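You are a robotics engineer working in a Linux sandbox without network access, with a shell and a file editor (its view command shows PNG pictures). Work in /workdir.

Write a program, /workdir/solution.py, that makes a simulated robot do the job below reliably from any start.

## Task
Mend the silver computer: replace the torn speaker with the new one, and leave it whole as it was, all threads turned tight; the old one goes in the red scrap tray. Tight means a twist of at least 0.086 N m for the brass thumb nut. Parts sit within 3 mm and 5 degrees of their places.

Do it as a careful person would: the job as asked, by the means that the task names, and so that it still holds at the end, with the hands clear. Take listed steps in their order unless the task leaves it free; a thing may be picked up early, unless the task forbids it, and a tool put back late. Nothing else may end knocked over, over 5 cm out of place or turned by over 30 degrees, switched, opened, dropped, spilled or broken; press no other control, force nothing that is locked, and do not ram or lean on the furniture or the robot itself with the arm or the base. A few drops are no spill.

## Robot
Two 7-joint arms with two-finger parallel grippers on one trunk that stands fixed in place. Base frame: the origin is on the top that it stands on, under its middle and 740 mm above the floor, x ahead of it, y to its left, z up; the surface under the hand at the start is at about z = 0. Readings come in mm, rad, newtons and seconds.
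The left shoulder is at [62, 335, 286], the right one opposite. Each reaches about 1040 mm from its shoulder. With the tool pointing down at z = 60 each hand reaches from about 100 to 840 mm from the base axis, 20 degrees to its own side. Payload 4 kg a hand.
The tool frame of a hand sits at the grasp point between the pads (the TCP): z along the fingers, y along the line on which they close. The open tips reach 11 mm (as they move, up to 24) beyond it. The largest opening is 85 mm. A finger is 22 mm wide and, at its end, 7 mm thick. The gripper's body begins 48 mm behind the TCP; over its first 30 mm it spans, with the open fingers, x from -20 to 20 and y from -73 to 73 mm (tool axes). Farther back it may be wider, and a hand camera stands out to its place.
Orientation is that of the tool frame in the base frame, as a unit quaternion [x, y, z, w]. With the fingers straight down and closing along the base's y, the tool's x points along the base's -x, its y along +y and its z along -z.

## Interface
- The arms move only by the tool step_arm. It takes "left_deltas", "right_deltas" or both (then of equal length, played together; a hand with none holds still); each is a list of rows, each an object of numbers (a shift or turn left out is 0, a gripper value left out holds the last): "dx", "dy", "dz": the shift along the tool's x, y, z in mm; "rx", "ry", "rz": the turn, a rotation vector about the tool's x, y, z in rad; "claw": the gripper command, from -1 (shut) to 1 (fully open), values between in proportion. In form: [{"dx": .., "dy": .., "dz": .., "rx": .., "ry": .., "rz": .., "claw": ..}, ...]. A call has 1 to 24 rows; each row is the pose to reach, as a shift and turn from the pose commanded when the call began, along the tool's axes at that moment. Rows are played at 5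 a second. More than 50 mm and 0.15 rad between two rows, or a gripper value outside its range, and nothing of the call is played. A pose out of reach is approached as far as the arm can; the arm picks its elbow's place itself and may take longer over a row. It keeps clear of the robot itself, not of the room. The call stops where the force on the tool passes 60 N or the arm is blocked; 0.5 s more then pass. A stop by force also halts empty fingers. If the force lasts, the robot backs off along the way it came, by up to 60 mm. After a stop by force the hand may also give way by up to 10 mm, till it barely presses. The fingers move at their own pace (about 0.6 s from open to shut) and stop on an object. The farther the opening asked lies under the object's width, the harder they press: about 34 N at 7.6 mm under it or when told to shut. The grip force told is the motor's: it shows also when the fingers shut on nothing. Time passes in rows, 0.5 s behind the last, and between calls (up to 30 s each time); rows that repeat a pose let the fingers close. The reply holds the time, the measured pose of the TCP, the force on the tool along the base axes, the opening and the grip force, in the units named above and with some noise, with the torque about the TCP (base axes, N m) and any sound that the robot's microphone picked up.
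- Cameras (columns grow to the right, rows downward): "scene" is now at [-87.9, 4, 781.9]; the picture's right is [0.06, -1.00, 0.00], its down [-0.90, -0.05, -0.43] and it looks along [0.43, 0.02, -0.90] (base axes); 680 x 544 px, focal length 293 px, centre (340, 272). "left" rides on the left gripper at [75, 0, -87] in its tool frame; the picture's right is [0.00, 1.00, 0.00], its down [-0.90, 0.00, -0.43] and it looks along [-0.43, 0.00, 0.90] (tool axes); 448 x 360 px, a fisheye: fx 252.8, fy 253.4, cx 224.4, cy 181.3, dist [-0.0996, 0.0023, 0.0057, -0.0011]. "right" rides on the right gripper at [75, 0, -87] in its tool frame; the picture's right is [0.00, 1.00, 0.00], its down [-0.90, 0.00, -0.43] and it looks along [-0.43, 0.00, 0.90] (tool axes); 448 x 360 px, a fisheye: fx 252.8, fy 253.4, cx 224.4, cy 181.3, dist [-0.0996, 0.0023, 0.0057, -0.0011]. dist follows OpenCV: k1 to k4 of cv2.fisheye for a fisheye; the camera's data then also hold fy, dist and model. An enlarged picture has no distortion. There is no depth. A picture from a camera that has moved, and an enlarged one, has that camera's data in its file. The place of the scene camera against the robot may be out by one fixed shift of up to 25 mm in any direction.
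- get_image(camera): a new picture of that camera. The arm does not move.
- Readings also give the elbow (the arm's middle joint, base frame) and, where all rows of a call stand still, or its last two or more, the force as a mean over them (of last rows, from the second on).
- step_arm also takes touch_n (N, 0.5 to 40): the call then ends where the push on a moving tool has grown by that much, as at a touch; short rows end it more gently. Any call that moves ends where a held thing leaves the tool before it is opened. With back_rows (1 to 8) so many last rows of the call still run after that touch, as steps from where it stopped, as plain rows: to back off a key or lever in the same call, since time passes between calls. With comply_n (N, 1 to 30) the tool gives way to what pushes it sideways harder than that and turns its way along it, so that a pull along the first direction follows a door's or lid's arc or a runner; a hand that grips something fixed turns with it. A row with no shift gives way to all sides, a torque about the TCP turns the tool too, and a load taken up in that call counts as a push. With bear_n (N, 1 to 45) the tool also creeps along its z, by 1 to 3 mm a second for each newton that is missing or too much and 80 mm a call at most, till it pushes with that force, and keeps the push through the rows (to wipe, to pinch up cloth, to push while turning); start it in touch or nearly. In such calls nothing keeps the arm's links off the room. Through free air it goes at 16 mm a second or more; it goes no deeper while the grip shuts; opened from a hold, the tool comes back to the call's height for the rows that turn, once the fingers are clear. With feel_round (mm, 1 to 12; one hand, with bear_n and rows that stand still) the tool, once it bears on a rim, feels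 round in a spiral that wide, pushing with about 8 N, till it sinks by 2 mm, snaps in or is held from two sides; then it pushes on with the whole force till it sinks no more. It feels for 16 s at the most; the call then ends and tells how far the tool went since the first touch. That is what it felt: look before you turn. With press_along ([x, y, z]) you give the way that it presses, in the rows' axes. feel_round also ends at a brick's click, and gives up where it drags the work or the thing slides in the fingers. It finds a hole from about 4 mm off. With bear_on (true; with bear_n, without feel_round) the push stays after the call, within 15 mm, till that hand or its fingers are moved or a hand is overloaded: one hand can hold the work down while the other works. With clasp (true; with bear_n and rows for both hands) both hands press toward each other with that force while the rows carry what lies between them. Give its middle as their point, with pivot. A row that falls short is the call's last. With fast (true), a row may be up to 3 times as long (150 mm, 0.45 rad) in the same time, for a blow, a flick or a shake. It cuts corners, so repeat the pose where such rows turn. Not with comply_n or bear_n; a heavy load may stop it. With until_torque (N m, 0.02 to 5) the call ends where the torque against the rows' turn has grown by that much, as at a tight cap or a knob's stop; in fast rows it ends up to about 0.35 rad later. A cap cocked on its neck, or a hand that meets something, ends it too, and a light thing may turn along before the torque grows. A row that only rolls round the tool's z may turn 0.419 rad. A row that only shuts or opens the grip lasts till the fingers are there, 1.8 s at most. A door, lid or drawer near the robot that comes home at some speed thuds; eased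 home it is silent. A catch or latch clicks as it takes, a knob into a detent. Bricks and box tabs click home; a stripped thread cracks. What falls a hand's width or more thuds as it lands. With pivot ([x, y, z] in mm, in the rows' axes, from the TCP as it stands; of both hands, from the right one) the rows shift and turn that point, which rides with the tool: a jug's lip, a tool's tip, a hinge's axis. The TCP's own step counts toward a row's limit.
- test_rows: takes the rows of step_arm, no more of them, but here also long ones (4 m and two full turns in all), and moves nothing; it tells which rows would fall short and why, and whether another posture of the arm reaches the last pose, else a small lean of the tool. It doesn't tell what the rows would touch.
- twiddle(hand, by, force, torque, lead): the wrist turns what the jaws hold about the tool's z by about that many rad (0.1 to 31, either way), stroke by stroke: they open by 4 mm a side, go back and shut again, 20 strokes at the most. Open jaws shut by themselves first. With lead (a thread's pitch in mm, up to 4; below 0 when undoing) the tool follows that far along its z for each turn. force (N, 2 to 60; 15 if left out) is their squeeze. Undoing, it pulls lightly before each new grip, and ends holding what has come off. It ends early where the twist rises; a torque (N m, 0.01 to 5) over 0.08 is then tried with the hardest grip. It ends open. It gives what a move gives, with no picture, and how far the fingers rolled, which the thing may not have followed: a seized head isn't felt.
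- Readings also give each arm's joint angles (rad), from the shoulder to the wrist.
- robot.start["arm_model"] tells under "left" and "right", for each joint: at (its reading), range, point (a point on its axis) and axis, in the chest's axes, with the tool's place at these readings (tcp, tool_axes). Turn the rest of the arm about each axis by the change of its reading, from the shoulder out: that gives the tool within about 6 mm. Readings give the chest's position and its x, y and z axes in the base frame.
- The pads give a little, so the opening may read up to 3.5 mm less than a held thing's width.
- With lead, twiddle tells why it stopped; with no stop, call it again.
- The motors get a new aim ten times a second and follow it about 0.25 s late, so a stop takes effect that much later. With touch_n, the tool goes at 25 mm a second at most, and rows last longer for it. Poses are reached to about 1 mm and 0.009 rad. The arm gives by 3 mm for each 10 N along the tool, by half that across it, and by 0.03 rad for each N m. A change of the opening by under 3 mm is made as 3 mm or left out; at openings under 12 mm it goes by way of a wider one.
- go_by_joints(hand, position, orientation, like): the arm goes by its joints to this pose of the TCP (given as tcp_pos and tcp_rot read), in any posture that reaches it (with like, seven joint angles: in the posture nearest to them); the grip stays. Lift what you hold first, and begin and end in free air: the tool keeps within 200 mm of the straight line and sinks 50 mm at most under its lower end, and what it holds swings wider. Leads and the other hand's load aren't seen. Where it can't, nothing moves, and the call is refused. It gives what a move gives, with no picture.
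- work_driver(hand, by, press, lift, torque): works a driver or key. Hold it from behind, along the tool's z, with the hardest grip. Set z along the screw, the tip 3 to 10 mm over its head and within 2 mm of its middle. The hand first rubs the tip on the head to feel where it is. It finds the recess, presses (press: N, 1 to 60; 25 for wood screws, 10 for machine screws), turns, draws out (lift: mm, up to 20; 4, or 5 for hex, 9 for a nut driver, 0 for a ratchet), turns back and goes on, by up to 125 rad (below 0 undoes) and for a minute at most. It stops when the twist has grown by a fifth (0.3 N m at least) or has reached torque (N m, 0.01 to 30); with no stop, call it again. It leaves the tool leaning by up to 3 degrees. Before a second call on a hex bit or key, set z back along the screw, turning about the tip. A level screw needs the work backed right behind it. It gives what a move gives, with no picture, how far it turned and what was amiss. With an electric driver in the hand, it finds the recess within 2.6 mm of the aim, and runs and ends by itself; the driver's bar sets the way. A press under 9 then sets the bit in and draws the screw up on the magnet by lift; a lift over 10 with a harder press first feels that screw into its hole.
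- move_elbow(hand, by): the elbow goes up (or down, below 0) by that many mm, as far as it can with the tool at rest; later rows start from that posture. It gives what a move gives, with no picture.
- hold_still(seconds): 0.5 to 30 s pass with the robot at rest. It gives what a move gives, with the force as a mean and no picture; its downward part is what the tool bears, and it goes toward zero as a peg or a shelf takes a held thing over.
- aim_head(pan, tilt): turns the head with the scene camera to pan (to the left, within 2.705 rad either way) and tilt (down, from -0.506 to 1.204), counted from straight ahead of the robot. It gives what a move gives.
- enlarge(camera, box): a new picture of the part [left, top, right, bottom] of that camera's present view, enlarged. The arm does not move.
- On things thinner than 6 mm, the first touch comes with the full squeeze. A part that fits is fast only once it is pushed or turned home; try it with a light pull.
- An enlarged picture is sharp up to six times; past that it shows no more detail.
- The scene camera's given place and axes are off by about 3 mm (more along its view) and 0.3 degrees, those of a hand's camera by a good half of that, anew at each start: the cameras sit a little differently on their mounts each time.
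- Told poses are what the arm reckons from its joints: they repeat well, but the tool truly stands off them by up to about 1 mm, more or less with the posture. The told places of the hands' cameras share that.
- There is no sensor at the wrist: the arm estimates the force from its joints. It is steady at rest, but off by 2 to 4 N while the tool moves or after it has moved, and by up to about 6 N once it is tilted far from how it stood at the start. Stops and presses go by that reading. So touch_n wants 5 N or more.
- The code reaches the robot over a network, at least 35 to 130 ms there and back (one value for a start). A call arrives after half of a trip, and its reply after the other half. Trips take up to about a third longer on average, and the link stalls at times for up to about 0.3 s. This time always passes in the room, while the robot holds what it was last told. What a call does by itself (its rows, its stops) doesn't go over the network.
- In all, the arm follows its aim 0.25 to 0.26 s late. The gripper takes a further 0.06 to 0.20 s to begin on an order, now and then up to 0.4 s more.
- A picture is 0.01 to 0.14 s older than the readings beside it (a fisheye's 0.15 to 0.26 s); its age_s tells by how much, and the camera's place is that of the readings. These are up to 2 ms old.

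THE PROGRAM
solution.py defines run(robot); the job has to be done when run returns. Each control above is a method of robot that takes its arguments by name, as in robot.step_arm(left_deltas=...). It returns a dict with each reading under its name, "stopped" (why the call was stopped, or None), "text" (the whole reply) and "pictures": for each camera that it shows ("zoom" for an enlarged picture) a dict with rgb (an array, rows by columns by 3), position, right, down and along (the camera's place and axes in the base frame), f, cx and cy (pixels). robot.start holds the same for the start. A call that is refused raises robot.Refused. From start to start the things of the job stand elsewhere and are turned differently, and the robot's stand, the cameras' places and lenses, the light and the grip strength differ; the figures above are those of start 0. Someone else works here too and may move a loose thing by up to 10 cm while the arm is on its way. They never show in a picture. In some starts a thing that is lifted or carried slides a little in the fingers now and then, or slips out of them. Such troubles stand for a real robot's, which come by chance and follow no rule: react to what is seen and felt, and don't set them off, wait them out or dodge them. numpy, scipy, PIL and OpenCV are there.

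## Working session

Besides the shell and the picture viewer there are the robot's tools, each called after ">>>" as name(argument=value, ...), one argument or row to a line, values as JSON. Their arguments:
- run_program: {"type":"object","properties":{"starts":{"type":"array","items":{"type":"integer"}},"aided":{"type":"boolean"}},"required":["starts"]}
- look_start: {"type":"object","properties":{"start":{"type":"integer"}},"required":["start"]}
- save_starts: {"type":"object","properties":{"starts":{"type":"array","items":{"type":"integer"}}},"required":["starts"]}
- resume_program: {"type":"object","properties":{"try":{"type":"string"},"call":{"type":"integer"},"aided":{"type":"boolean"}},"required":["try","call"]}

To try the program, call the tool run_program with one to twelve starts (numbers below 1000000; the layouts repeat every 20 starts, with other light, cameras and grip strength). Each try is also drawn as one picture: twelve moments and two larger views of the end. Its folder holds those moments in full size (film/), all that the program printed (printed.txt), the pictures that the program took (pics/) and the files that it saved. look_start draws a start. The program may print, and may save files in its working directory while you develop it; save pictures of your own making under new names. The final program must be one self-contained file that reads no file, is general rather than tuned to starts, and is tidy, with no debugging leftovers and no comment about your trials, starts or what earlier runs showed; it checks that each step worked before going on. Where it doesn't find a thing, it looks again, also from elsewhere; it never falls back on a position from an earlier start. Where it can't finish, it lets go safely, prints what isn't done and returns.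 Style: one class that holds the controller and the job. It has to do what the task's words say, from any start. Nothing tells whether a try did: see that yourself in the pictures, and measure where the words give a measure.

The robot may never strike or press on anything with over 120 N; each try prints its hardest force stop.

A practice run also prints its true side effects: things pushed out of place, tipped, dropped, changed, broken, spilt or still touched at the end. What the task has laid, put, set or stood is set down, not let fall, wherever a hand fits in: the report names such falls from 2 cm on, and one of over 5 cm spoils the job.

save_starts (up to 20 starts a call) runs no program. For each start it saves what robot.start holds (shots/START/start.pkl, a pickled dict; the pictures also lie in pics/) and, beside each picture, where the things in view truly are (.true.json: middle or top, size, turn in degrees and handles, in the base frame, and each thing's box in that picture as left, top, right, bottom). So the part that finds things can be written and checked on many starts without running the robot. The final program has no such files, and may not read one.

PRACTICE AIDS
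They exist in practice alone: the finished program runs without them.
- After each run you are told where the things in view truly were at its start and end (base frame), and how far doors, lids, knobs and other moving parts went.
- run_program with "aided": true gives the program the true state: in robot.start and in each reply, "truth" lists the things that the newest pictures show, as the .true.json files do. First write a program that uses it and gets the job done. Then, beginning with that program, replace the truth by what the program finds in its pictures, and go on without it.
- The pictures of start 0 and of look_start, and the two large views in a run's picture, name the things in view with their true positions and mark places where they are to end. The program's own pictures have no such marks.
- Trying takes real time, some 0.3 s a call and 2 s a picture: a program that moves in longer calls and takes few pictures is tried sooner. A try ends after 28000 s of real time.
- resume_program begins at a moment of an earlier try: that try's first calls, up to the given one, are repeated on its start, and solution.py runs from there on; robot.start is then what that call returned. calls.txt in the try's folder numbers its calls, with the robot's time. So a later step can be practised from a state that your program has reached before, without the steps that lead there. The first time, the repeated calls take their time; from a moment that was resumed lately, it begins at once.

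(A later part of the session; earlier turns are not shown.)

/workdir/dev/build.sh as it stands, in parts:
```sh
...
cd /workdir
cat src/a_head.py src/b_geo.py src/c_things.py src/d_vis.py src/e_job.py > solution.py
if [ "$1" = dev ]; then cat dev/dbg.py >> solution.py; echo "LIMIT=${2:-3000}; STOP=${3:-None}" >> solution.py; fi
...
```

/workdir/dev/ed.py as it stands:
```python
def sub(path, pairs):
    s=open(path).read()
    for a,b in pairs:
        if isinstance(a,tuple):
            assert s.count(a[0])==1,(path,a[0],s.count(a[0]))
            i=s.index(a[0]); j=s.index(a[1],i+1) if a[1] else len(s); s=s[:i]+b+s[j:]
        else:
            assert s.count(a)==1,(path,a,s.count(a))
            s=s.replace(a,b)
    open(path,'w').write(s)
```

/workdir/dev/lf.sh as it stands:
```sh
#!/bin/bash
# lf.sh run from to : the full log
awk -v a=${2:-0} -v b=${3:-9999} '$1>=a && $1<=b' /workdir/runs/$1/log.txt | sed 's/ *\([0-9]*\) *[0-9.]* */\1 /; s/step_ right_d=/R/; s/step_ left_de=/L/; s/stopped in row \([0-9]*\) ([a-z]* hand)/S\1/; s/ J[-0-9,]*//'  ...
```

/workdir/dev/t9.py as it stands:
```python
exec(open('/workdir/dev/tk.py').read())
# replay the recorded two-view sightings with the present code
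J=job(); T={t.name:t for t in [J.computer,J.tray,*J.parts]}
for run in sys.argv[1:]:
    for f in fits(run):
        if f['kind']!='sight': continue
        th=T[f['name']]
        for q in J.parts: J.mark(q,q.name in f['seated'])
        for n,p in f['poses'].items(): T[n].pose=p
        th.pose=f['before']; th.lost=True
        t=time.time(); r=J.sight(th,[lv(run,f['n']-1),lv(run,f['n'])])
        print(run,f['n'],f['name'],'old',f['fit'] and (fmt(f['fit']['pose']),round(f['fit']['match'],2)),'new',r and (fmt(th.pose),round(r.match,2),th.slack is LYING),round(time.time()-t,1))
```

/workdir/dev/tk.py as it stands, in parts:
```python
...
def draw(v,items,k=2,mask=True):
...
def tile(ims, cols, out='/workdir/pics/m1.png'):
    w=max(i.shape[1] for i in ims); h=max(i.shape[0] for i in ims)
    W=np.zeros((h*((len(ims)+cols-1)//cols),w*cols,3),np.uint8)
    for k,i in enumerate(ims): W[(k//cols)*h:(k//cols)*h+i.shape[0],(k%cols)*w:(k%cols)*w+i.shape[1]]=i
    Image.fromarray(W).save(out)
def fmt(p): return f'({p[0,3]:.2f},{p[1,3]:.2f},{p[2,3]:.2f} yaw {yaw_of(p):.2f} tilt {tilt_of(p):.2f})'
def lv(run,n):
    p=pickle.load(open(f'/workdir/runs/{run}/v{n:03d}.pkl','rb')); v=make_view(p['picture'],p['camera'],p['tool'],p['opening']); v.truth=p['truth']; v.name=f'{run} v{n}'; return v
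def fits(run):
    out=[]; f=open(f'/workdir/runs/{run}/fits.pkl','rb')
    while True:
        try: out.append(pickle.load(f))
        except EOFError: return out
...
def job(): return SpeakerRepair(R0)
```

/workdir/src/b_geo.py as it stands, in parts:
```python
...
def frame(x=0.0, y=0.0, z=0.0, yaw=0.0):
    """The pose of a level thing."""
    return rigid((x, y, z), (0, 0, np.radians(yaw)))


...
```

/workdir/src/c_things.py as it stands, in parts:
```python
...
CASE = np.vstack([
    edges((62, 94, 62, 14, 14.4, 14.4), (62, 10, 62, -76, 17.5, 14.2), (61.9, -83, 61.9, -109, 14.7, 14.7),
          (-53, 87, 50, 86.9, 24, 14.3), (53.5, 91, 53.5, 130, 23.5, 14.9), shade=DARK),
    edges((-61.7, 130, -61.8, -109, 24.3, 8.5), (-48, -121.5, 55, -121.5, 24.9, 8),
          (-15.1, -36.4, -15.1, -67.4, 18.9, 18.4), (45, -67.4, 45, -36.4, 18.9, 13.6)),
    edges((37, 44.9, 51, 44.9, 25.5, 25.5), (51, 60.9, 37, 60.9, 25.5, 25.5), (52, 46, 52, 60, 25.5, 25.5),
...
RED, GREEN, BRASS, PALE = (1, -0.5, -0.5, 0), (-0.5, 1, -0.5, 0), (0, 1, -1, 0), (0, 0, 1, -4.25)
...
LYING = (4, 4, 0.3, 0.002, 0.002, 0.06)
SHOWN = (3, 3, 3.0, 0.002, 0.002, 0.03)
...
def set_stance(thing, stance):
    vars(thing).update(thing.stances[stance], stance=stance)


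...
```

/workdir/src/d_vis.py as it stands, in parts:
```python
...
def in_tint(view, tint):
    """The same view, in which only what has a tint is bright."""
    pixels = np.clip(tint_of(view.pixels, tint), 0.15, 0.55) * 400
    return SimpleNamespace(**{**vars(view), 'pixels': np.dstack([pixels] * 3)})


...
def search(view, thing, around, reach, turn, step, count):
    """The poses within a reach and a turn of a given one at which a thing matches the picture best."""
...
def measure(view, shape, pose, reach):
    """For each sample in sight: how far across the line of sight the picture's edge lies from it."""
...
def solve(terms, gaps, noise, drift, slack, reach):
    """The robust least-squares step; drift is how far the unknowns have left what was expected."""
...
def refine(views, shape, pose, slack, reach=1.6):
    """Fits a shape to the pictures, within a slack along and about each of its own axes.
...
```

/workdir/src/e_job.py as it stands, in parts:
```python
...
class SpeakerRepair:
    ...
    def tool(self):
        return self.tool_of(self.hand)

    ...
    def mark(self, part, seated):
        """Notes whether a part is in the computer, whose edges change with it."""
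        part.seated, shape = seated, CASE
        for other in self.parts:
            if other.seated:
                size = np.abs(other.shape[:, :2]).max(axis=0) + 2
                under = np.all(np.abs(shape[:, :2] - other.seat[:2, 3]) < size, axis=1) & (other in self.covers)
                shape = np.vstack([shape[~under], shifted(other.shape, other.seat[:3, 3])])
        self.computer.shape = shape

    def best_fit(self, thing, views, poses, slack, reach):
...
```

```bash
cd /workdir && dev/lf.sh 023_start58 0 40 200 | head -80
```

```text
0 ===== survey real 0
1 L3 (426.7,170.5,284.5 y-0.1 t0.1) F [0.0, 0.0, 0.0] o 85.0 sw-15 ey353 
2 L22 (399.6,539.7,350.2 y150.1 t0.2) F [1.8, -0.5, 1.2] o 85.0 sw-2 ey384 
3 L1 (399.6,539.9,350.3 y150.0 t0.1) F [1.9, -0.5, 1.4] o 85.0 sw-2 ey384 
4 move_ hand=left by=300 (399.6,539.8,350.3 y150.0 t0.1) F [1.8, -0.5, 1.3] o 85.0 sw-2 ey384 left hand out of reach, approached as far as the arm can: row 1
5 R19 (190.8,145.0,170.4 y-90.2 t0.2) F [-0.8, -0.4, -0.5] o 85.0 sw22 ey-134 
7 R6 (261.5,75.0,170.3 y-90.0 t0.2) F [-0.8, 0.7, 0.5] o 85.0 sw20 ey-192 
8 v1 sight computer (201.3,132.3,3.1 y0.2 t0.0) seen 1.00 match 0.70 TRUE (201.0,80.0,0.0 y-0.0 t0.0) tilt 0 ERR 0.3 52.3 3.1 0.2
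8 cpu 1.5
9 R15 (220.7,132.6,85.0 y0.1 t0.2) F [-0.3, 0.9, 1.2] o 85.0 sw39 ey-122 
10 v2 spot computer (199.5,133.0,-1.0 y0.2 t0.0) seen 0.94 match 0.62 TRUE (201.0,80.0,0.0 y-0.0 t0.0) tilt 0 ERR -1.5 53.0 -1.0 0.2
11 R22 (184.4,132.8,85.1 y-158.2 t0.3) F [0.0, 0.4, 0.3] o 85.0 sw8 ey-91 
12 R5 (179.5,133.1,84.9 y-179.5 t0.3) F [-0.3, 1.2, 0.5] o 85.0 sw4 ey-85 
13 v3 spot computer (204.9,131.5,-1.6 y0.2 t0.1) seen 0.93 match 0.72 TRUE (201.0,80.0,0.0 y-0.0 t0.0) tilt 0 ERR 3.9 51.5 -1.6 0.2
14 R15 (202.3,112.3,84.4 y-89.6 t0.2) F [-1.3, -0.1, -0.9] o 85.0 sw21 ey-118 
15 v4 spot computer (202.1,130.4,0.1 y0.2 t0.0) seen 0.81 match 0.77 TRUE (201.0,80.0,0.0 y-0.0 t0.0) tilt 0 ERR 1.1 50.4 0.1 0.2
15 ===== seek scrap tray new speaker real 31
16 R6 (202.5,112.2,84.3 y30.3 t0.2) F [0.5, 1.3, 0.3] o 85.0 sw75 ey-129 
17 move_ hand=right by=300 (202.4,112.1,84.4 y30.3 t0.1) F [-0.7, 0.2, 0.2] o 85.0 sw2 ey-95 right hand out of reach, approached as far as the arm can: row 1
18 R6 (202.2,112.3,84.9 y-90.8 t0.2) F [1.3, 0.4, -0.2] o 85.0 sw-39 ey-27 
19 R10 (247.1,-103.0,170.0 y-90.3 t0.1) F [-0.2, 0.3, 1.0] o 85.0 sw-25 ey-182 
21 R6 (318.4,-172.0,170.0 y-90.3 t0.1) F [-0.9, 0.6, -0.8] o 85.0 sw-24 ey-179 
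22 v6 sight scrap tray (385.6,-188.9,13.1 y0.2 t0.0) seen 0.90 match 0.96 TRUE (386.0,-191.0,8.0 y-0.0 t0.0) tilt 0 ERR -0.4 2.1 5.1 0.2
22 cpu 0.7
22 v6 sight new speaker (172.5,-197.1,12.1 y167.4 t1.5) seen 1.00 match 0.70 TRUE (172.0,-198.0,8.0 y168.0 t0.0) tilt 0 ERR 0.4 1.0 4.1 -0.6
22 cpu 2.2
22 ===== take_off link real 47
23 R15 (238.1,184.8,73.1 y-89.8 t0.2) F [-0.7, 0.3, 0.0] o 42.3 sw-42 ey15 
24 v7 spot computer (201.5,125.9,0.0 y0.2 t0.0) seen 0.55 match 0.85 TRUE (201.0,80.0,0.0 y-0.0 t0.0) tilt 0 ERR 0.5 45.9 0.0 0.2
25 R3 (237.0,179.5,73.4 y-89.8 t0.0) F [-0.6, 0.3, -0.3] o 42.3 sw-42 ey13 
26 R2 touch_n=8 (237.0,178.8,63.2 y-89.8 t0.1) F [-1.6, 0.4, 0.0] o 42.3 sw-41 ey16 
27 R8 touch_n=6 (236.7,179.5,51.7 y-89.8 t0.2) F [-0.9, 1.0, 0.1] o 42.3 sw-41 ey20 
27 lower gap 0.5 off [-0.6  0.6]
28 R1 (236.8,179.6,51.6 y-89.8 t0.2) F [-1.0, 1.0, 0.1] o 0.0 sw-41 ey20 
29 R1 (236.8,179.6,51.6 y-89.8 t0.2) F [-1.0, 1.0, 0.2] o 42.3 sw-41 ey20 
29 !!!!! RuntimeError('the fingers did not close on the link')
30 R5 touch_n=15 (236.7,179.4,73.4 y-89.8 t0.2) F [0.1, 1.6, -0.1] o 42.3 sw-42 ey13 
31 R3 (236.8,179.4,73.1 y-89.8 t0.2) F [0.0, 1.6, -0.1] o 42.3 sw-42 ey13 
32 v8 spot computer (201.5,125.9,-0.1 y0.3 t0.1) seen 0.56 match 0.86 TRUE (201.0,80.0,0.0 y-0.0 t0.0) tilt 0 ERR 0.5 45.9 -0.1 0.3
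33 R2 touch_n=8 (237.2,178.8,63.3 y-89.8 t0.1) F [-0.6, 0.6, 0.0] o 42.3 sw-41 ey16 
34 R9 touch_n=6 (237.2,179.5,51.5 y-89.8 t0.2) F [-0.3, 0.7, 0.5] o 42.3 sw-41 ey20 
34 lower gap 0.4 off [-0.   0.5]
35 R1 (237.1,179.4,51.5 y-89.8 t0.2) F [-0.3, 0.6, 0.6] o 0.0 sw-41 ey20 
36 R1 (237.1,179.4,51.5 y-89.8 t0.2) F [-0.3, 0.6, 0.5] o 41.6 sw-41 ey20 
36 !!!!! RuntimeError('the fingers did not close on the link')
37 R5 touch_n=15 (236.9,179.1,73.2 y-89.8 t0.2) F [-0.7, 0.7, 0.4] o 41.6 sw-42 ey13 
38 R3 (236.9,179.1,73.2 y-89.8 t0.2) F [-0.7, 0.6, 0.4] o 41.6 sw-42 ey13 
39 v9 spot computer (201.4,126.1,0.0 y0.3 t0.1) seen 0.57 match 0.84 TRUE (201.0,80.0,0.0 y-0.0 t0.0) tilt 0 ERR 0.4 46.1 0.0 0.3
40 R2 touch_n=8 (237.0,179.1,62.8 y-89.8 t0.1) F [-0.8, 0.5, 0.0] o 41.6 sw-41 ey16 
```

```bash
cd /workdir && cat > dev/t10.py <<'EOF'
exec(open('/workdir/dev/tk.py').read())
J=job()
run='023_start58'
v0,v1=lv(run,0),lv(run,1)
true=frame(201,80,0,0)
th=J.computer
ims=[]
for p in (true,frame(201.3,132.3,3.1,0.2)):
    f=refine([v0,v1],th.shape,p,SHOWN,3.0); print(fmt(f.pose),f.seen,f.match)
    ims+=[draw(v,[(th.shape,f.pose)],k=2) for v in (v0,v1)]
tile(ims,2)
for v in (v0,v1):
    x,y=np.mean([view.tool[:2, 3] + view.camera[:2, 3] for view in (v0,v1)], axis=0) / 2
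    for p in search(v,th,frame(x,y,0,0),170,180,3.0,6):
        f=refine([v0,v1],th.shape,p,SHOWN,5.5); print(fmt(p),fmt(f.pose),round(f.seen,2),round(f.match,2))
EOF
rm -f pics/m1.png; python3 dev/t10.py
```

```text
(201.56,84.24,3.00 yaw 0.18 tilt 0.03) 1.0 0.8054662379421221
(201.38,132.20,3.11 yaw 0.20 tilt 0.01) 1.0 0.4623250807319699
(201.95,82.02,0.00 yaw -0.00 tilt 0.00) (201.57,84.27,3.02 yaw 0.18 tilt 0.03) 1.0 0.81
(204.95,64.02,0.00 yaw -0.00 tilt 0.00) (202.99,62.80,-1.30 yaw -0.12 tilt 0.01) 1.0 0.32
(201.95,112.02,0.00 yaw 2.22 tilt 0.00) (202.85,110.95,-1.83 yaw 0.12 tilt 0.01) 1.0 0.34
(204.95,46.02,0.00 yaw -0.00 tilt 0.00) (202.87,47.41,-1.39 yaw -0.19 tilt 0.00) 0.97 0.38
(201.95,133.02,0.00 yaw -0.00 tilt 0.00) (202.93,132.57,-1.65 yaw 0.07 tilt 0.01) 1.0 0.39
(195.95,190.02,0.00 yaw -177.78 tilt 0.00) (195.89,189.20,1.13 yaw -176.47 tilt 0.00) 0.92 0.23
(201.95,82.02,0.00 yaw -0.00 tilt 0.00) (201.57,84.27,3.02 yaw 0.18 tilt 0.03) 1.0 0.81
(201.95,52.02,0.00 yaw -180.00 tilt 0.00) (201.97,46.86,-3.49 yaw -179.98 tilt 0.00) 0.99 0.26
(198.95,136.02,0.00 yaw -0.00 tilt 0.00) (201.35,136.12,3.08 yaw 0.19 tilt 0.00) 1.0 0.41
(270.95,13.02,0.00 yaw -91.11 tilt 0.00) (270.98,15.39,-0.03 yaw -90.35 tilt 0.01) 0.95 0.27
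(255.95,25.02,0.00 yaw 88.89 tilt 0.00) (255.55,24.83,1.12 yaw 89.82 tilt 0.01) 0.97 0.26
(270.95,25.02,0.00 yaw 88.89 tilt 0.00) (269.87,23.33,-3.49 yaw 90.36 tilt 0.01) 0.97 0.28
```

View /workdir/pics/m1.png

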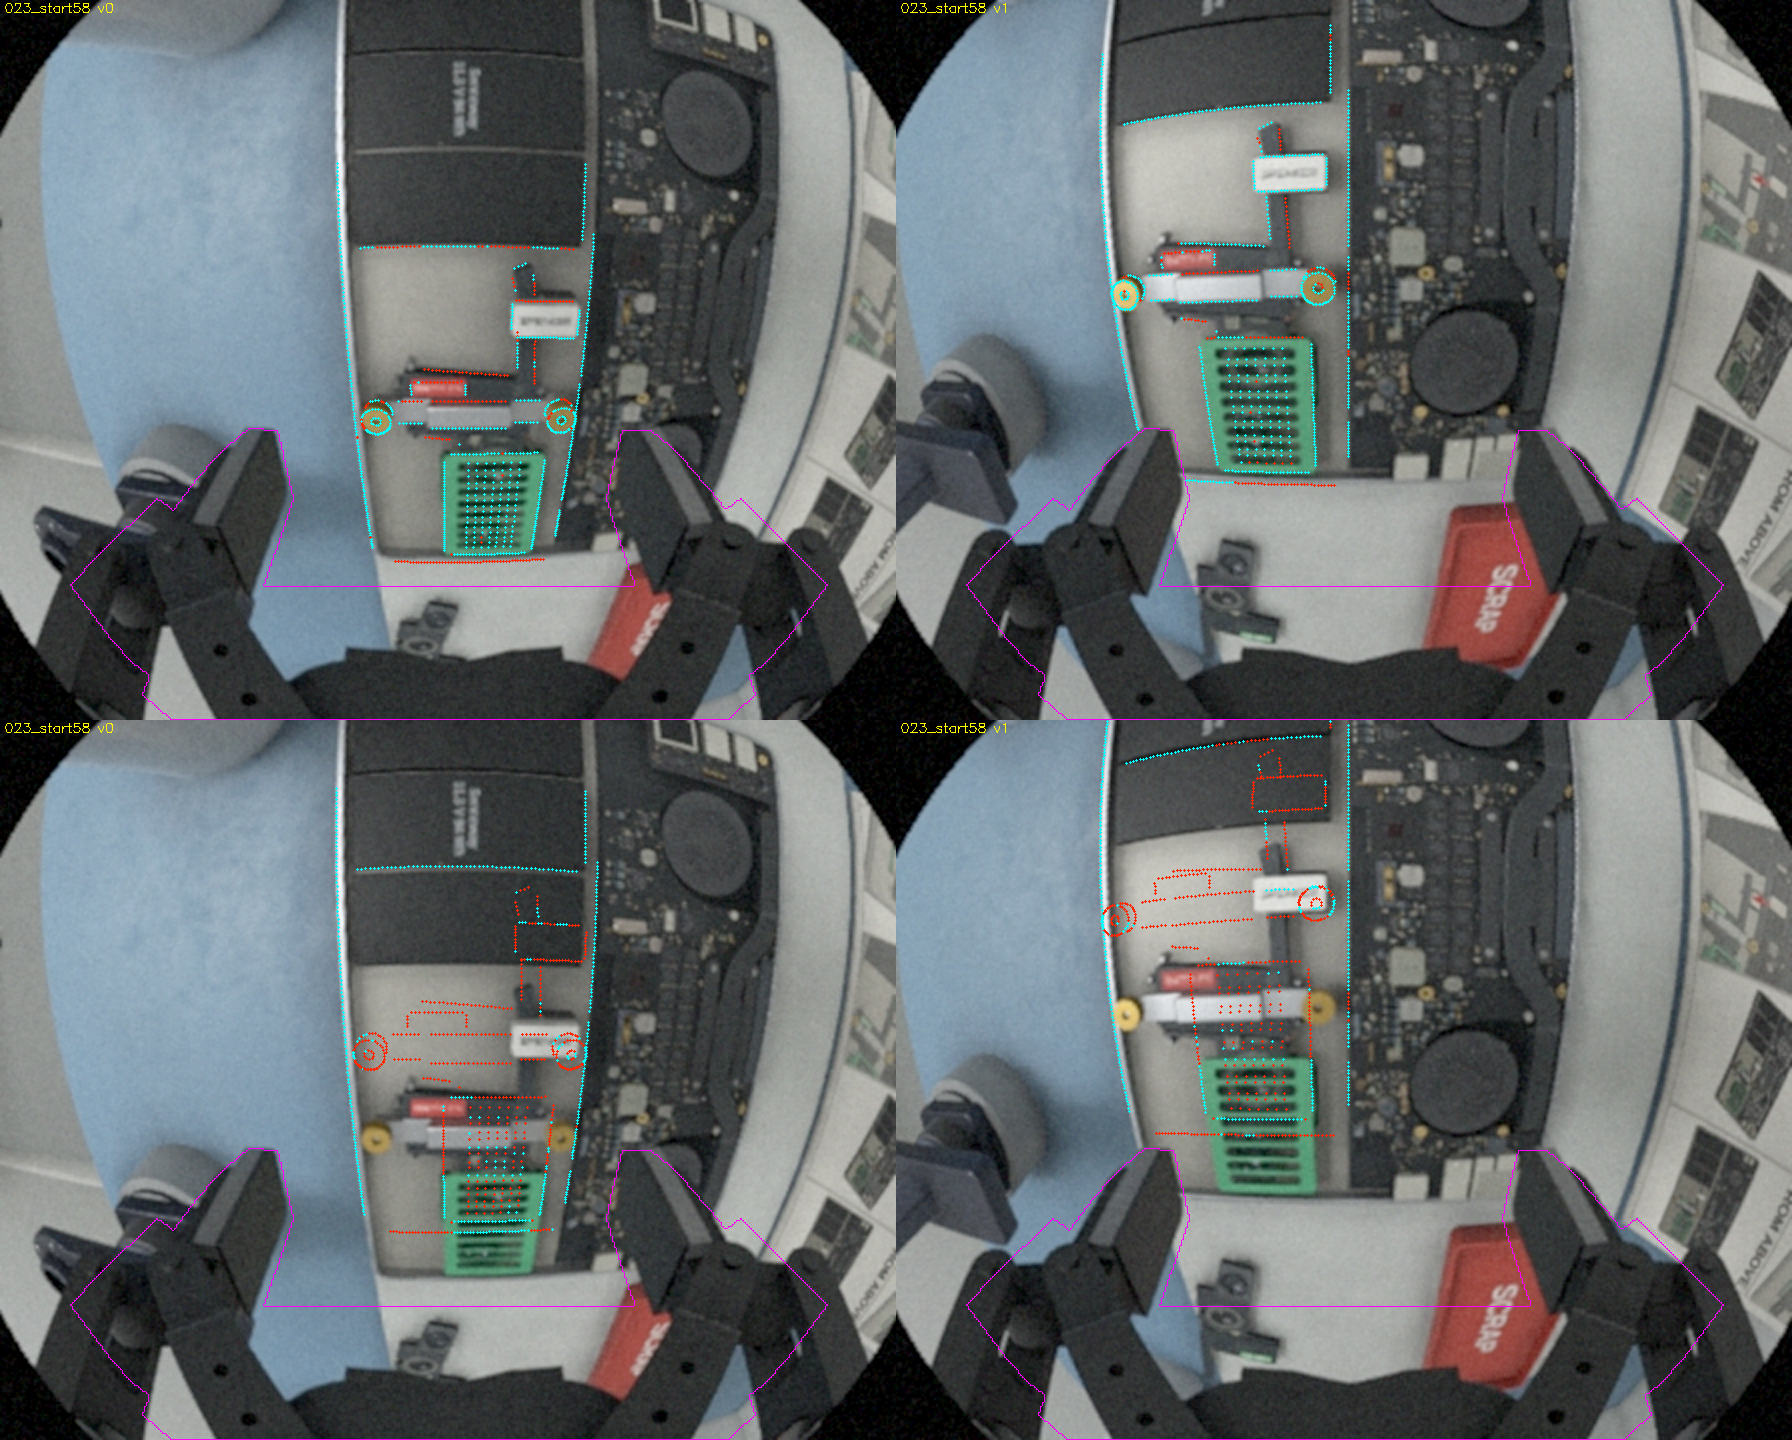

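```bash
cd /workdir && cat > dev/t10.py <<'EOF'
exec(open('/workdir/dev/tk.py').read())
J=job(); T={t.name:t for t in [J.computer,J.tray,*J.parts]}
run='023_start58'
v0,v1=lv(run,0),lv(run,1)
f=refine([v0,v1],CASE,frame(201.3,132.3,3.1,0.2),SHOWN,3.0); print('bare case',fmt(f.pose),f.seen,f.match)
def worst(views,shape,pose):
    a=np.eye(2)*3.; c=np.eye(2)*1.5
    for v in views:
        e=measure(v,shape,pose,0.5); close=e.found&(np.abs(e.gap)<0.1+1.5*e.noise)
        n=shape[:,4:6]; a+=n[e.in_sight].T@n[e.in_sight]; c+=n[close].T@n[close]
    return np.linalg.eigvals(np.linalg.solve(a,c)).real.min()
import collections
R=collections.defaultdict(list)
for run in sorted(glob.glob('/workdir/runs/02[23]_*')):
    run=run.split('/')[-1]
    for f in fits(run):
        if f['kind']=='load' or not f['fit']: continue
        th=T[f['name']]
        if th is not J.computer: set_stance(th,f.get('stance','upright'))
        for q in J.parts: J.mark(q,q.name in f['seated'])
        vs=[lv(run,f['n'])]+([lv(run,f['n']-1)] if f['kind']=='sight' else [])
        if th is J.tray: vs=[in_tint(v,RED) for v in vs]
        w=worst(vs,th.shape,f['fit']['pose'])
        R[(f['name'],run=='023_start58' and th is J.computer)].append((round(w,2),round(f['fit']['match'],2),run[-2:],f['n']))
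        if th is J.computer and run[:3]=='022' and f['kind']=='spot' and f['n']%3==0:
            g=refine(vs,th.shape,frame(0,np.random.choice([-1,1])*np.random.uniform(15,100))@f['fit']['pose'],LYING,2.0)
            R[('computer shifted',True)].append((round(worst(vs,th.shape,g.pose),2),round(g.match,2),run[-2:],f['n']))
for k,v in R.items():
    v.sort(reverse=k[1]); print(k,len(v),[(float(a),float(b),c,d) for a,b,c,d in v[:5]],'median',np.median([x[0] for x in v]))
EOF
time python3 dev/t10.py
```

```text
bare case (201.33,132.33,3.17 yaw 0.16 tilt 0.02) 1.0 0.7024096385542169
('computer', False) 241 [(0.32, 0.76, '44', 1), (0.38, 0.73, '52', 4), (0.38, 0.76, '52', 2), (0.38, 0.82, '32', 30), (0.42, 0.76, '44', 2)] median 0.71
('computer shifted', True) 54 [(0.37, 0.47, '27', 72), (0.34, 0.72, '35', 30), (0.3, 0.39, '25', 36), (0.3, 0.36, '37', 39), (0.3, 0.36, '23', 3)] median 0.18
('scrap tray', False) 24 [(0.52, 0.91, '27', 47), (0.52, 0.94, '37', 23), (0.55, 0.92, '32', 23), (0.55, 0.93, '35', 23), (0.6, 0.93, '23', 23)] median 0.655
('new speaker', False) 58 [(0.64, 0.69, '27', 61), (0.64, 0.7, '32', 6), (0.64, 0.7, '32', 30), (0.65, 0.7, '58', 6), (0.65, 0.74, '27', 58)] median 0.79
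('link', False) 78 [(0.08, 0.86, '46', 20), (0.12, 0.83, '46', 15), (0.19, 0.89, '46', 35), (0.24, 0.87, '46', 14), (0.24, 0.87, '46', 17)] median 0.865
('guard', False) 65 [(0.5, 0.55, '52', 12), (0.5, 0.64, '46', 46), (0.62, 0.75, '21', 42), (0.66, 0.78, '23', 37), (0.67, 0.68, '44', 41)] median 0.82
('far thumb nut', False) 28 [(0.72, 0.81, '52', 34), (0.79, 0.86, '52', 35), (0.81, 0.88, '32', 15), (0.82, 0.9, '35', 37), (0.84, 0.9, '23', 33)] median 0.92
('near thumb nut', False) 20 [(0.77, 0.85, '35', 35), (0.8, 0.89, '27', 36), (0.84, 0.89, '32', 18), (0.85, 0.95, '35', 18), (0.86, 0.93, '24', 18)] median 0.89
('bracket', False) 33 [(0.49, 0.62, '27', 39), (0.6, 0.82, '22', 39), (0.62, 0.67, '27', 42), (0.64, 0.73, '27', 43), (0.65, 0.87, '37', 21)] median 0.76
('torn speaker', False) 12 [(0.58, 0.68, '32', 24), (0.6, 0.69, '21', 24), (0.6, 0.69, '22', 30), (0.6, 0.69, '27', 48), (0.6, 0.7, '37', 24)] median 0.605
('computer', True) 64 [(0.48, 0.86, '58', 8), (0.46, 0.85, '58', 10), (0.46, 0.83, '58', 12), (0.45, 0.85, '58', 16), (0.45, 0.85, '58', 15)] median 0.325
real	0m7.283s
user	0m5.401s
sys	0m0.641s
```

```bash
cd /workdir && python3 - <<'EOF'
exec(open('dev/ed.py').read())
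sub('src/e_job.py',[("        self.computer.shape = shape\n","        self.computer.shape = self.computer.stances['upright']['shape'] = shape\n")])
EOF
python3 dev/t9.py 023_start58 023_start44 | head -12; grep -n "turn far" runs/023_start46/log.txt | head -3; awk '$1>=95 && $1<=175' runs/023_start46/log.txt | sed 's/ *\([0-9]*\) *[0-9.]* */\1 /; s/step_ right_d=/R/; s/stopped in row \([0-9]*\) ([a-z]* hand)/S\1/' | cut -c1-190
```

```text
023_start58 1 computer old ('(201.32,132.31,3.11 yaw 0.16 tilt 0.03)', np.float64(0.7)) new ('(201.57,84.27,3.02 yaw 0.18 tilt 0.03)', np.float64(0.81), True) 1.7
023_start58 6 scrap tray old ('(385.63,-188.89,13.14 yaw 0.22 tilt 0.05)', np.float64(0.96)) new ('(385.63,-188.89,13.14 yaw 0.22 tilt 0.05)', np.float64(0.96), True) 0.6
023_start58 6 new speaker old ('(172.51,-197.05,12.13 yaw 167.38 tilt 1.49)', np.float64(0.7)) new ('(172.51,-197.05,12.13 yaw 167.38 tilt 1.49)', np.float64(0.7), False) 2.1
023_start44 1 computer old ('(202.13,183.57,-0.15 yaw 0.14 tilt 0.02)', np.float64(0.76)) new ('(202.15,179.98,-0.16 yaw 0.11 tilt 0.01)', np.float64(0.89), True) 1.7
023_start44 6 scrap tray old ('(384.94,-88.94,13.49 yaw 0.24 tilt 0.03)', np.float64(0.99)) new ('(384.94,-88.94,13.49 yaw 0.24 tilt 0.03)', np.float64(0.99), True) 0.6
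023_start44 6 new speaker old ('(153.20,-96.99,11.05 yaw 15.85 tilt 0.16)', np.float64(0.94)) new ('(153.20,-96.99,11.05 yaw 15.85 tilt 0.16)', np.float64(0.94), False) 2.5
023_start44 14 guard old ('(537.51,-180.88,3.45 yaw 0.23 tilt 0.46)', np.float64(0.97)) new ('(537.51,-180.88,3.45 yaw 0.23 tilt 0.46)', np.float64(0.97), False) 9.9
023_start44 17 guard old ('(551.65,-179.68,3.54 yaw 0.32 tilt 0.06)', np.float64(1.0)) new ('(551.65,-179.68,3.54 yaw 0.32 tilt 0.06)', np.float64(1.0), False) 8.6
023_start44 20 guard old ('(564.07,-179.07,4.28 yaw 1.52 tilt 0.44)', np.float64(1.0)) new ('(564.07,-179.07,4.28 yaw 1.52 tilt 0.44)', np.float64(1.0), False) 8.0
023_start44 23 guard old ('(554.86,-171.92,3.33 yaw -1.69 tilt 0.22)', np.float64(0.98)) new ('(554.86,-171.92,3.33 yaw -1.69 tilt 0.22)', np.float64(0.98), False) 9.8
023_start44 26 guard old ('(550.45,-172.25,3.36 yaw -1.59 tilt 0.59)', np.float64(0.97)) new ('(550.45,-172.25,3.36 yaw -1.59 tilt 0.59)', np.float64(0.97), False) 9.4
023_start44 29 guard old ('(571.88,-172.70,3.43 yaw -1.70 tilt 0.27)', np.float64(0.99)) new ('(571.88,-172.70,3.43 yaw -1.70 tilt 0.27)', np.float64(0.99), False) 9.1
237: 192  434.3 ===== turn far thumb nut real 561
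95 v34 sight link TOPPLED (420.7,175.1,17.0 y-90.1 t0.3) seen 1.00 match 0.93 TRUE (539.0,-196.0,0.0 y-0.0 t0.0) tilt 90 ERR -118.3 371.1 5.0 89.9
95 cpu 9.2
95 hold right (0.0,4.0,30.5 y-90.0 t0.0) 31.6 misses 0
96 R15 (424.7,174.3,72.4 y179.8 t0.2) F [-0.4, -1.5, -1.1] o 42.5 sw-52 ey43 J78,65,60,65,-53,76,-25 
97 v35 spot link TOPPLED (416.4,184.1,18.9 y-90.3 t3.4) seen 0.90 match 0.89 TRUE (539.0,-196.0,0.0 y-0.0 t0.0) tilt 90 ERR -122.8 380.1 6.8 89.7
98 R3 (418.6,184.1,72.6 y179.7 t3.2) F [0.6, -2.4, -0.2] o 42.5 sw-53 ey47 J81,65,61,66,-53,74,-27 
99 R3 touch_n=8 (418.5,184.2,61.8 y179.7 t3.1) F [-0.2, -1.1, 1.0] o 42.5 sw-53 ey49 J81,66,60,66,-53,73,-26 
100 R9 touch_n=6 (418.9,184.8,49.5 y179.7 t3.2) F [-0.5, -0.9, 0.6] o 42.5 sw-52 ey52 J81,67,59,67,-54,72,-26 
100 lower gap -0.1 off [0.3 0.6]
101 R1 (418.5,184.8,51.0 y179.7 t3.3) F [1.8, -0.5, 2.7] o 0.0 sw-52 ey51 J81,66,59,67,-54,72,-26 
102 R1 (418.7,184.5,49.9 y179.7 t3.2) F [0.5, -0.4, 0.3] o 42.1 sw-52 ey52 J81,67,59,67,-54,71,-26 
102 !!!!! RuntimeError('the fingers did not close on the link')
103 R5 touch_n=15 (418.3,184.4,73.8 y179.7 t3.3) F [0.7, -1.5, -1.5] o 42.1 sw-52 ey46 J81,65,60,66,-52,73,-27 
104 R15 (381.6,198.6,170.6 y-89.8 t0.0) F [-0.7, -0.6, -0.3] o 85.3 sw-36 ey-1 J77,53,45,58,-35,81,51 
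106 R6 (451.3,129.7,169.4 y-90.0 t0.0) F [0.2, -1.5, -0.5] o 85.3 sw-35 ey-23 J69,51,46,63,-35,79,61 
107 v37 sight link TOPPLED (421.1,174.7,17.6 y-89.7 t2.4) seen 1.00 match 0.91 TRUE (539.0,-196.0,0.0 y-0.0 t0.0) tilt 90 ERR -118.0 370.8 5.6 -89.7
107 cpu 8.6
107 hold right (0.0,0.0,32.5 y-180.0 t0.0) 8.2 misses 1
108 R22 (424.1,170.2,84.5 y111.8 t2.2) F [1.1, -0.8, 0.6] o 19.1 sw-64 ey58 J82,68,72,66,-61,82,-90 
109 R5 (420.4,175.5,73.4 y90.7 t2.5) F [0.3, -0.2, 1.3] o 19.1 sw-65 ey63 J82,70,73,64,-62,83,-112 
110 v38 spot link TOPPLED NOT FOUND TRUE (539.0,-196.0,0.0 y-0.0 t0.0) tilt 90 ERR -118.0 370.8 5.6 -89.7
110 !!!!! RuntimeError('the link is not where it was')
110 ===== take_off guard real 316
111 R22 (284.9,93.0,73.8 y-111.8 t0.5) F [0.4, -0.3, -0.8] o 69.5 sw-33 ey-22 J91,46,48,100,-43,54,43 
112 R5 (267.1,82.4,72.5 y-90.2 t0.2) F [0.4, -0.6, 0.6] o 69.5 sw-28 ey-38 J91,43,43,103,-38,50,60 
113 v39 spot computer (252.7,130.9,-0.2 y-0.5 t0.0) seen 0.86 match 0.58 TRUE (251.0,130.0,0.0 y-0.0 t0.0) tilt 0 ERR 1.7 0.9 -0.2 -0.5
114 R4 touch_n=8 (267.3,81.9,54.1 y-90.3 t0.3) F [0.7, -0.7, 0.4] o 69.5 sw-28 ey-30 J89,45,41,103,-40,47,62 
115 R8 touch_n=6 (266.6,82.3,42.7 y-90.3 t0.2) F [0.4, -0.6, 0.9] o 69.5 sw-27 ey-25 J89,46,40,104,-41,46,62 
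115 lower gap 0.1 off [-0.7  0.1]
116 R1 (266.3,82.3,42.9 y-90.3 t0.3) F [-2.2, -0.4, 0.5] o 57.2 sw-27 ey-25 J89,46,40,104,-41,46,62 
117 R6 touch_n=25 (267.8,82.3,51.1 y-90.2 t0.2) F [1.0, -1.0, -1.6] o 57.2 sw-27 ey-29 J89,45,41,103,-40,47,62 heard: pop
118 R5 touch_n=15 (267.2,82.1,73.3 y-90.2 t0.2) F [0.1, -1.3, -2.0] o 57.2 sw-28 ey-38 J91,43,43,103,-38,50,61 
119 R17 (585.7,-216.0,72.7 y-90.2 t0.1) F [-0.3, 0.2, 0.1] o 57.2 sw-29 ey-153 J34,50,40,86,-35,57,105 
120 v40 load guard (585.7,-237.7,48.4 y-0.4 t1.7) seen 0.63 match 0.89 TRUE (586.0,-237.0,46.0 y-0.0 t0.0) tilt 1 ERR -0.3 -0.5 2.4 -0.4
120 in hand [-0.7  0.1 -1. ] [-0.1 -1.7  0.3]
121 R8 touch_n=8 (585.4,-214.7,37.3 y-90.3 t1.5) F [0.6, -0.1, 0.4] o 57.2 sw-28 ey-155 J32,52,37,88,-39,53,108 
122 R13 touch_n=6 (585.7,-214.6,26.7 y-90.3 t1.5) F [0.1, -0.3, 0.6] o 57.2 sw-28 ey-156 J32,53,36,88,-39,52,108 S12: TOUCH now lies on the row's line, as far along as the tool got
122 lower gap 1.8 off [-0.   0.4]
123 R1 (585.7,-214.7,26.6 y-90.3 t1.5) F [0.5, -0.4, -0.4] o 69.1 sw-28 ey-156 J32,53,36,88,-39,52,108 
124 R10 touch_n=15 (585.2,-214.3,72.9 y-90.3 t1.5) F [0.4, -1.5, -1.2] o 69.1 sw-28 ey-162 J33,49,38,86,-36,57,105 
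125 v41 spot guard NOT FOUND TRUE (586.0,-235.0,0.0 y-0.0 t0.0) tilt 0 ERR -0.4 -0.6 0.0 -0.6
125 !!!!! RuntimeError('the guard is not where it was')
126 R6 (550.4,-220.5,169.8 y-90.2 t0.1) F [1.4, 0.1, -0.1] o 85.3 sw-27 ey-171 J39,38,44,88,-28,65,101 
128 R6 (620.8,-290.4,169.3 y-90.2 t0.1) F [0.0, -0.1, 0.1] o 85.3 sw-30 ey-205 J26,45,43,74,-30,72,107 
129 v43 sight guard (585.3,-233.9,4.0 y-0.1 t0.6) seen 1.00 match 0.89 TRUE (586.0,-235.0,0.0 y-0.0 t0.0) tilt 0 ERR -0.7 1.1 4.0 -0.1
129 cpu 9.9
129 hold right (0.0,20.2,25.8 y-90.0 t0.0) 56.8 misses 0
130 R7 (585.3,-214.1,73.7 y-90.2 t0.4) F [-0.4, 0.4, 0.0] o 69.1 sw-29 ey-153 J35,49,40,87,-35,57,105 
131 v44 spot guard (585.7,-234.3,3.6 y-0.4 t0.6) seen 1.00 match 0.80 TRUE (586.0,-235.0,0.0 y-0.0 t0.0) tilt 0 ERR -0.4 0.6 3.6 -0.4
132 R7 touch_n=8 (585.5,-214.1,41.2 y-90.2 t0.5) F [0.4, -1.6, 0.8] o 69.1 sw-28 ey-154 J33,52,37,88,-37,53,106 
133 R8 touch_n=6 (585.5,-214.0,29.0 y-90.2 t0.5) F [0.0, -0.3, 0.4] o 69.1 sw-28 ey-151 J33,53,37,88,-38,52,107 
133 lower gap -0.6 off [-0.1  0.3]
134 R1 (585.9,-214.2,29.3 y-90.1 t0.6) F [-0.2, -0.3, 0.7] o 56.9 sw-28 ey-151 J33,53,37,88,-38,52,107 
135 R6 touch_n=25 (585.5,-213.4,38.3 y-90.1 t0.6) F [0.8, -0.5, 0.0] o 56.9 sw-28 ey-151 J33,52,37,88,-38,53,107 
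136 R7 touch_n=15 (585.8,-213.6,73.6 y-90.1 t0.6) F [-0.4, -0.4, -1.0] o 56.9 sw-28 ey-157 J34,49,39,87,-35,56,105 
137 R3 (585.8,-215.3,73.1 y-90.6 t0.1) F [-0.5, -1.3, -1.3] o 56.9 sw-29 ey-153 J34,50,40,86,-35,58,104 
138 v45 load guard (585.4,-234.9,47.3 y-0.7 t0.3) seen 0.68 match 0.93 TRUE (586.0,-236.0,43.0 y-0.0 t0.0) tilt 1 ERR -0.6 1.1 4.3 -0.7
138 in hand [ 0.6 -0.  -0.1] [0.  0.  0.2]
139 R8 touch_n=8 (585.5,-216.2,37.8 y-90.0 t0.3) F [-0.3, 0.3, 0.8] o 56.9 sw-28 ey-153 J33,52,37,87,-37,53,106 
140 R13 touch_n=6 (586.7,-216.2,29.5 y-90.0 t0.4) F [-0.5, -1.0, 0.2] o 56.9 sw-28 ey-151 J33,53,37,88,-38,52,107 S10: TOUCH now lies on the row's line, as far along as the tool got
140 lower gap 3.7 off [0.9 0.1]
141 R1 (585.6,-216.1,29.4 y-90.0 t0.4) F [-0.2, -1.4, -0.2] o 68.8 sw-28 ey-151 J33,53,37,88,-38,52,107 
142 R9 touch_n=15 (585.8,-216.1,73.0 y-90.0 t0.4) F [0.4, -0.3, -0.2] o 68.8 sw-28 ey-157 J34,49,39,87,-35,56,105 
143 v46 spot guard (584.7,-238.3,0.3 y-0.3 t0.0) seen 1.00 match 0.64 TRUE (586.0,-237.0,0.0 y-0.0 t0.0) tilt 0 ERR -1.3 -1.3 0.3 -0.3
143 ===== take_off far thumb nut real 398
144 R17 (300.4,130.9,73.0 y-90.2 t0.3) F [-0.5, -2.0, -1.0] o 23.8 sw-30 ey-13 J87,48,42,90,-37,56,57 
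145 v47 spot computer (251.6,131.1,0.0 y-0.5 t0.1) seen 0.75 match 0.64 TRUE (251.0,130.0,0.0 y-0.0 t0.0) tilt 0 ERR 0.6 1.1 0.0 -0.5
146 R2 touch_n=8 (299.5,130.3,65.5 y-90.6 t0.3) F [-0.7, -0.2, 1.6] o 23.8 sw-30 ey-11 J87,49,41,91,-37,55,57 
147 R8 touch_n=6 (299.5,129.9,53.9 y-90.6 t0.3) F [-0.3, -0.5, 0.7] o 23.8 sw-29 ey-7 J86,50,41,91,-38,53,57 
147 lower gap -0.3 off [-0.1 -0.8]
148 R9 (299.6,130.6,53.4 y69.7 t0.2) F [-0.8, -0.9, -0.5] o 23.8 sw-66 ey59 J100,68,77,92,-68,78,-123 
149 R1 (299.5,130.4,53.9 y69.7 t0.4) F [-1.6, -0.7, 0.4] o 14.0 sw-66 ey59 J100,68,77,92,-68,78,-123 
150 R14 (300.4,130.1,54.1 y30.1 t0.4) F [-0.4, -3.9, -1.1] o 14.0 sw56 ey-151 J30,64,-65,89,62,68,102 
151 R1 (299.2,130.1,54.2 y30.1 t0.4) F [0.7, -0.6, -1.0] o 24.1 sw57 ey-152 J30,64,-66,89,62,68,103 
152 R1 (299.1,130.0,54.0 y30.1 t0.3) F [0.7, -0.6, -0.9] o 24.1 sw57 ey-152 J30,64,-66,89,62,68,103 
153 R14 (300.4,130.8,55.4 y69.6 t0.3) F [0.1, -1.1, 0.3] o 24.1 sw-48 ey29 J95,58,61,92,-55,64,-130 
154 R1 (299.6,130.1,54.9 y69.9 t0.3) F [-0.8, -0.7, 0.8] o 14.0 sw-48 ey28 J95,58,61,92,-55,64,-130 
155 R14 (300.5,129.8,54.9 y29.9 t0.1) F [3.5, -1.2, -0.3] o 14.0 sw56 ey-151 J30,64,-65,89,62,69,103 
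156 R1 (299.7,130.1,55.2 y29.9 t0.1) F [0.0, -0.5, 0.1] o 24.1 sw56 ey-151 J30,64,-65,89,62,69,102 
157 R1 (299.5,130.1,55.1 y29.9 t0.1) F [0.0, -0.5, 0.0] o 24.1 sw56 ey-150 J30,64,-65,89,62,69,102 
158 R14 (299.2,131.1,55.2 y69.5 t0.4) F [0.5, -1.5, -0.5] o 24.1 sw-48 ey28 J95,58,61,92,-55,64,-131 
159 R1 (299.4,130.2,55.2 y70.0 t0.3) F [0.1, -1.2, 0.5] o 14.0 sw-48 ey28 J95,58,61,92,-55,64,-130 
160 R14 (300.1,129.9,55.4 y29.9 t0.3) F [3.2, -1.0, 0.6] o 14.0 sw56 ey-151 J30,64,-65,89,62,69,102 
161 R1 (299.6,130.0,55.3 y29.9 t0.2) F [-0.1, -1.0, -0.3] o 24.1 sw57 ey-151 J30,64,-66,89,61,69,103 
162 R1 (299.6,129.9,55.2 y29.9 t0.2) F [-0.2, -1.0, -0.3] o 24.1 sw57 ey-151 J30,64,-66,89,61,69,103 
163 R14 (300.1,130.1,56.3 y69.6 t0.3) F [0.8, -1.4, -1.0] o 24.1 sw-48 ey28 J95,58,61,92,-55,64,-130 
164 R1 (299.8,130.1,56.1 y69.6 t0.3) F [-0.6, -1.3, 0.7] o 14.0 sw-47 ey28 J95,58,60,92,-55,64,-130 
165 R14 (300.4,129.9,56.3 y30.0 t0.3) F [1.2, -2.5, -0.2] o 14.0 sw56 ey-151 J30,64,-65,89,62,68,103 
166 R1 (299.3,130.0,56.2 y29.9 t0.2) F [0.1, -1.2, -0.5] o 24.1 sw56 ey-151 J30,64,-65,89,62,68,102 
167 R1 (299.3,129.9,56.1 y29.9 t0.2) F [0.1, -1.2, -0.5] o 24.1 sw56 ey-151 J30,64,-65,89,62,68,102 
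168 R14 (300.2,130.6,56.6 y69.5 t0.3) F [0.3, -1.6, -1.1] o 24.1 sw-48 ey28 J95,58,61,92,-55,64,-131 
169 R1 (299.8,130.6,56.3 y70.0 t0.3) F [-1.0, -0.3, -0.3] o 14.0 sw-48 ey28 J95,58,60,92,-55,64,-130 
170 R14 (300.9,130.0,56.5 y29.8 t0.4) F [3.7, -1.2, -0.8] o 14.0 sw54 ey-150 J30,63,-64,89,60,67,103 
171 R1 (300.0,130.3,56.2 y29.7 t0.2) F [0.1, -1.6, -1.3] o 24.1 sw55 ey-150 J30,63,-64,89,60,67,103 
172 R1 (300.1,130.3,57.5 y29.7 t0.3) F [0.5, -1.2, -1.0] o 24.1 sw55 ey-151 J30,63,-64,89,60,67,103 
173 R14 (299.8,130.8,57.4 y69.9 t0.1) F [0.5, -2.2, -0.6] o 24.1 sw-56 ey42 J98,62,68,92,-61,70,-127 
174 R1 (299.9,130.4,57.6 y69.9 t0.2) F [-0.3, -1.2, 0.7] o 14.0 sw-56 ey42 J98,62,68,92,-61,70,-127 
175 R14 (300.7,129.9,57.5 y29.9 t0.2) F [1.5, -2.9, -0.1] o 14.0 sw53 ey-150 J31,62,-63,89,59,67,104 
```

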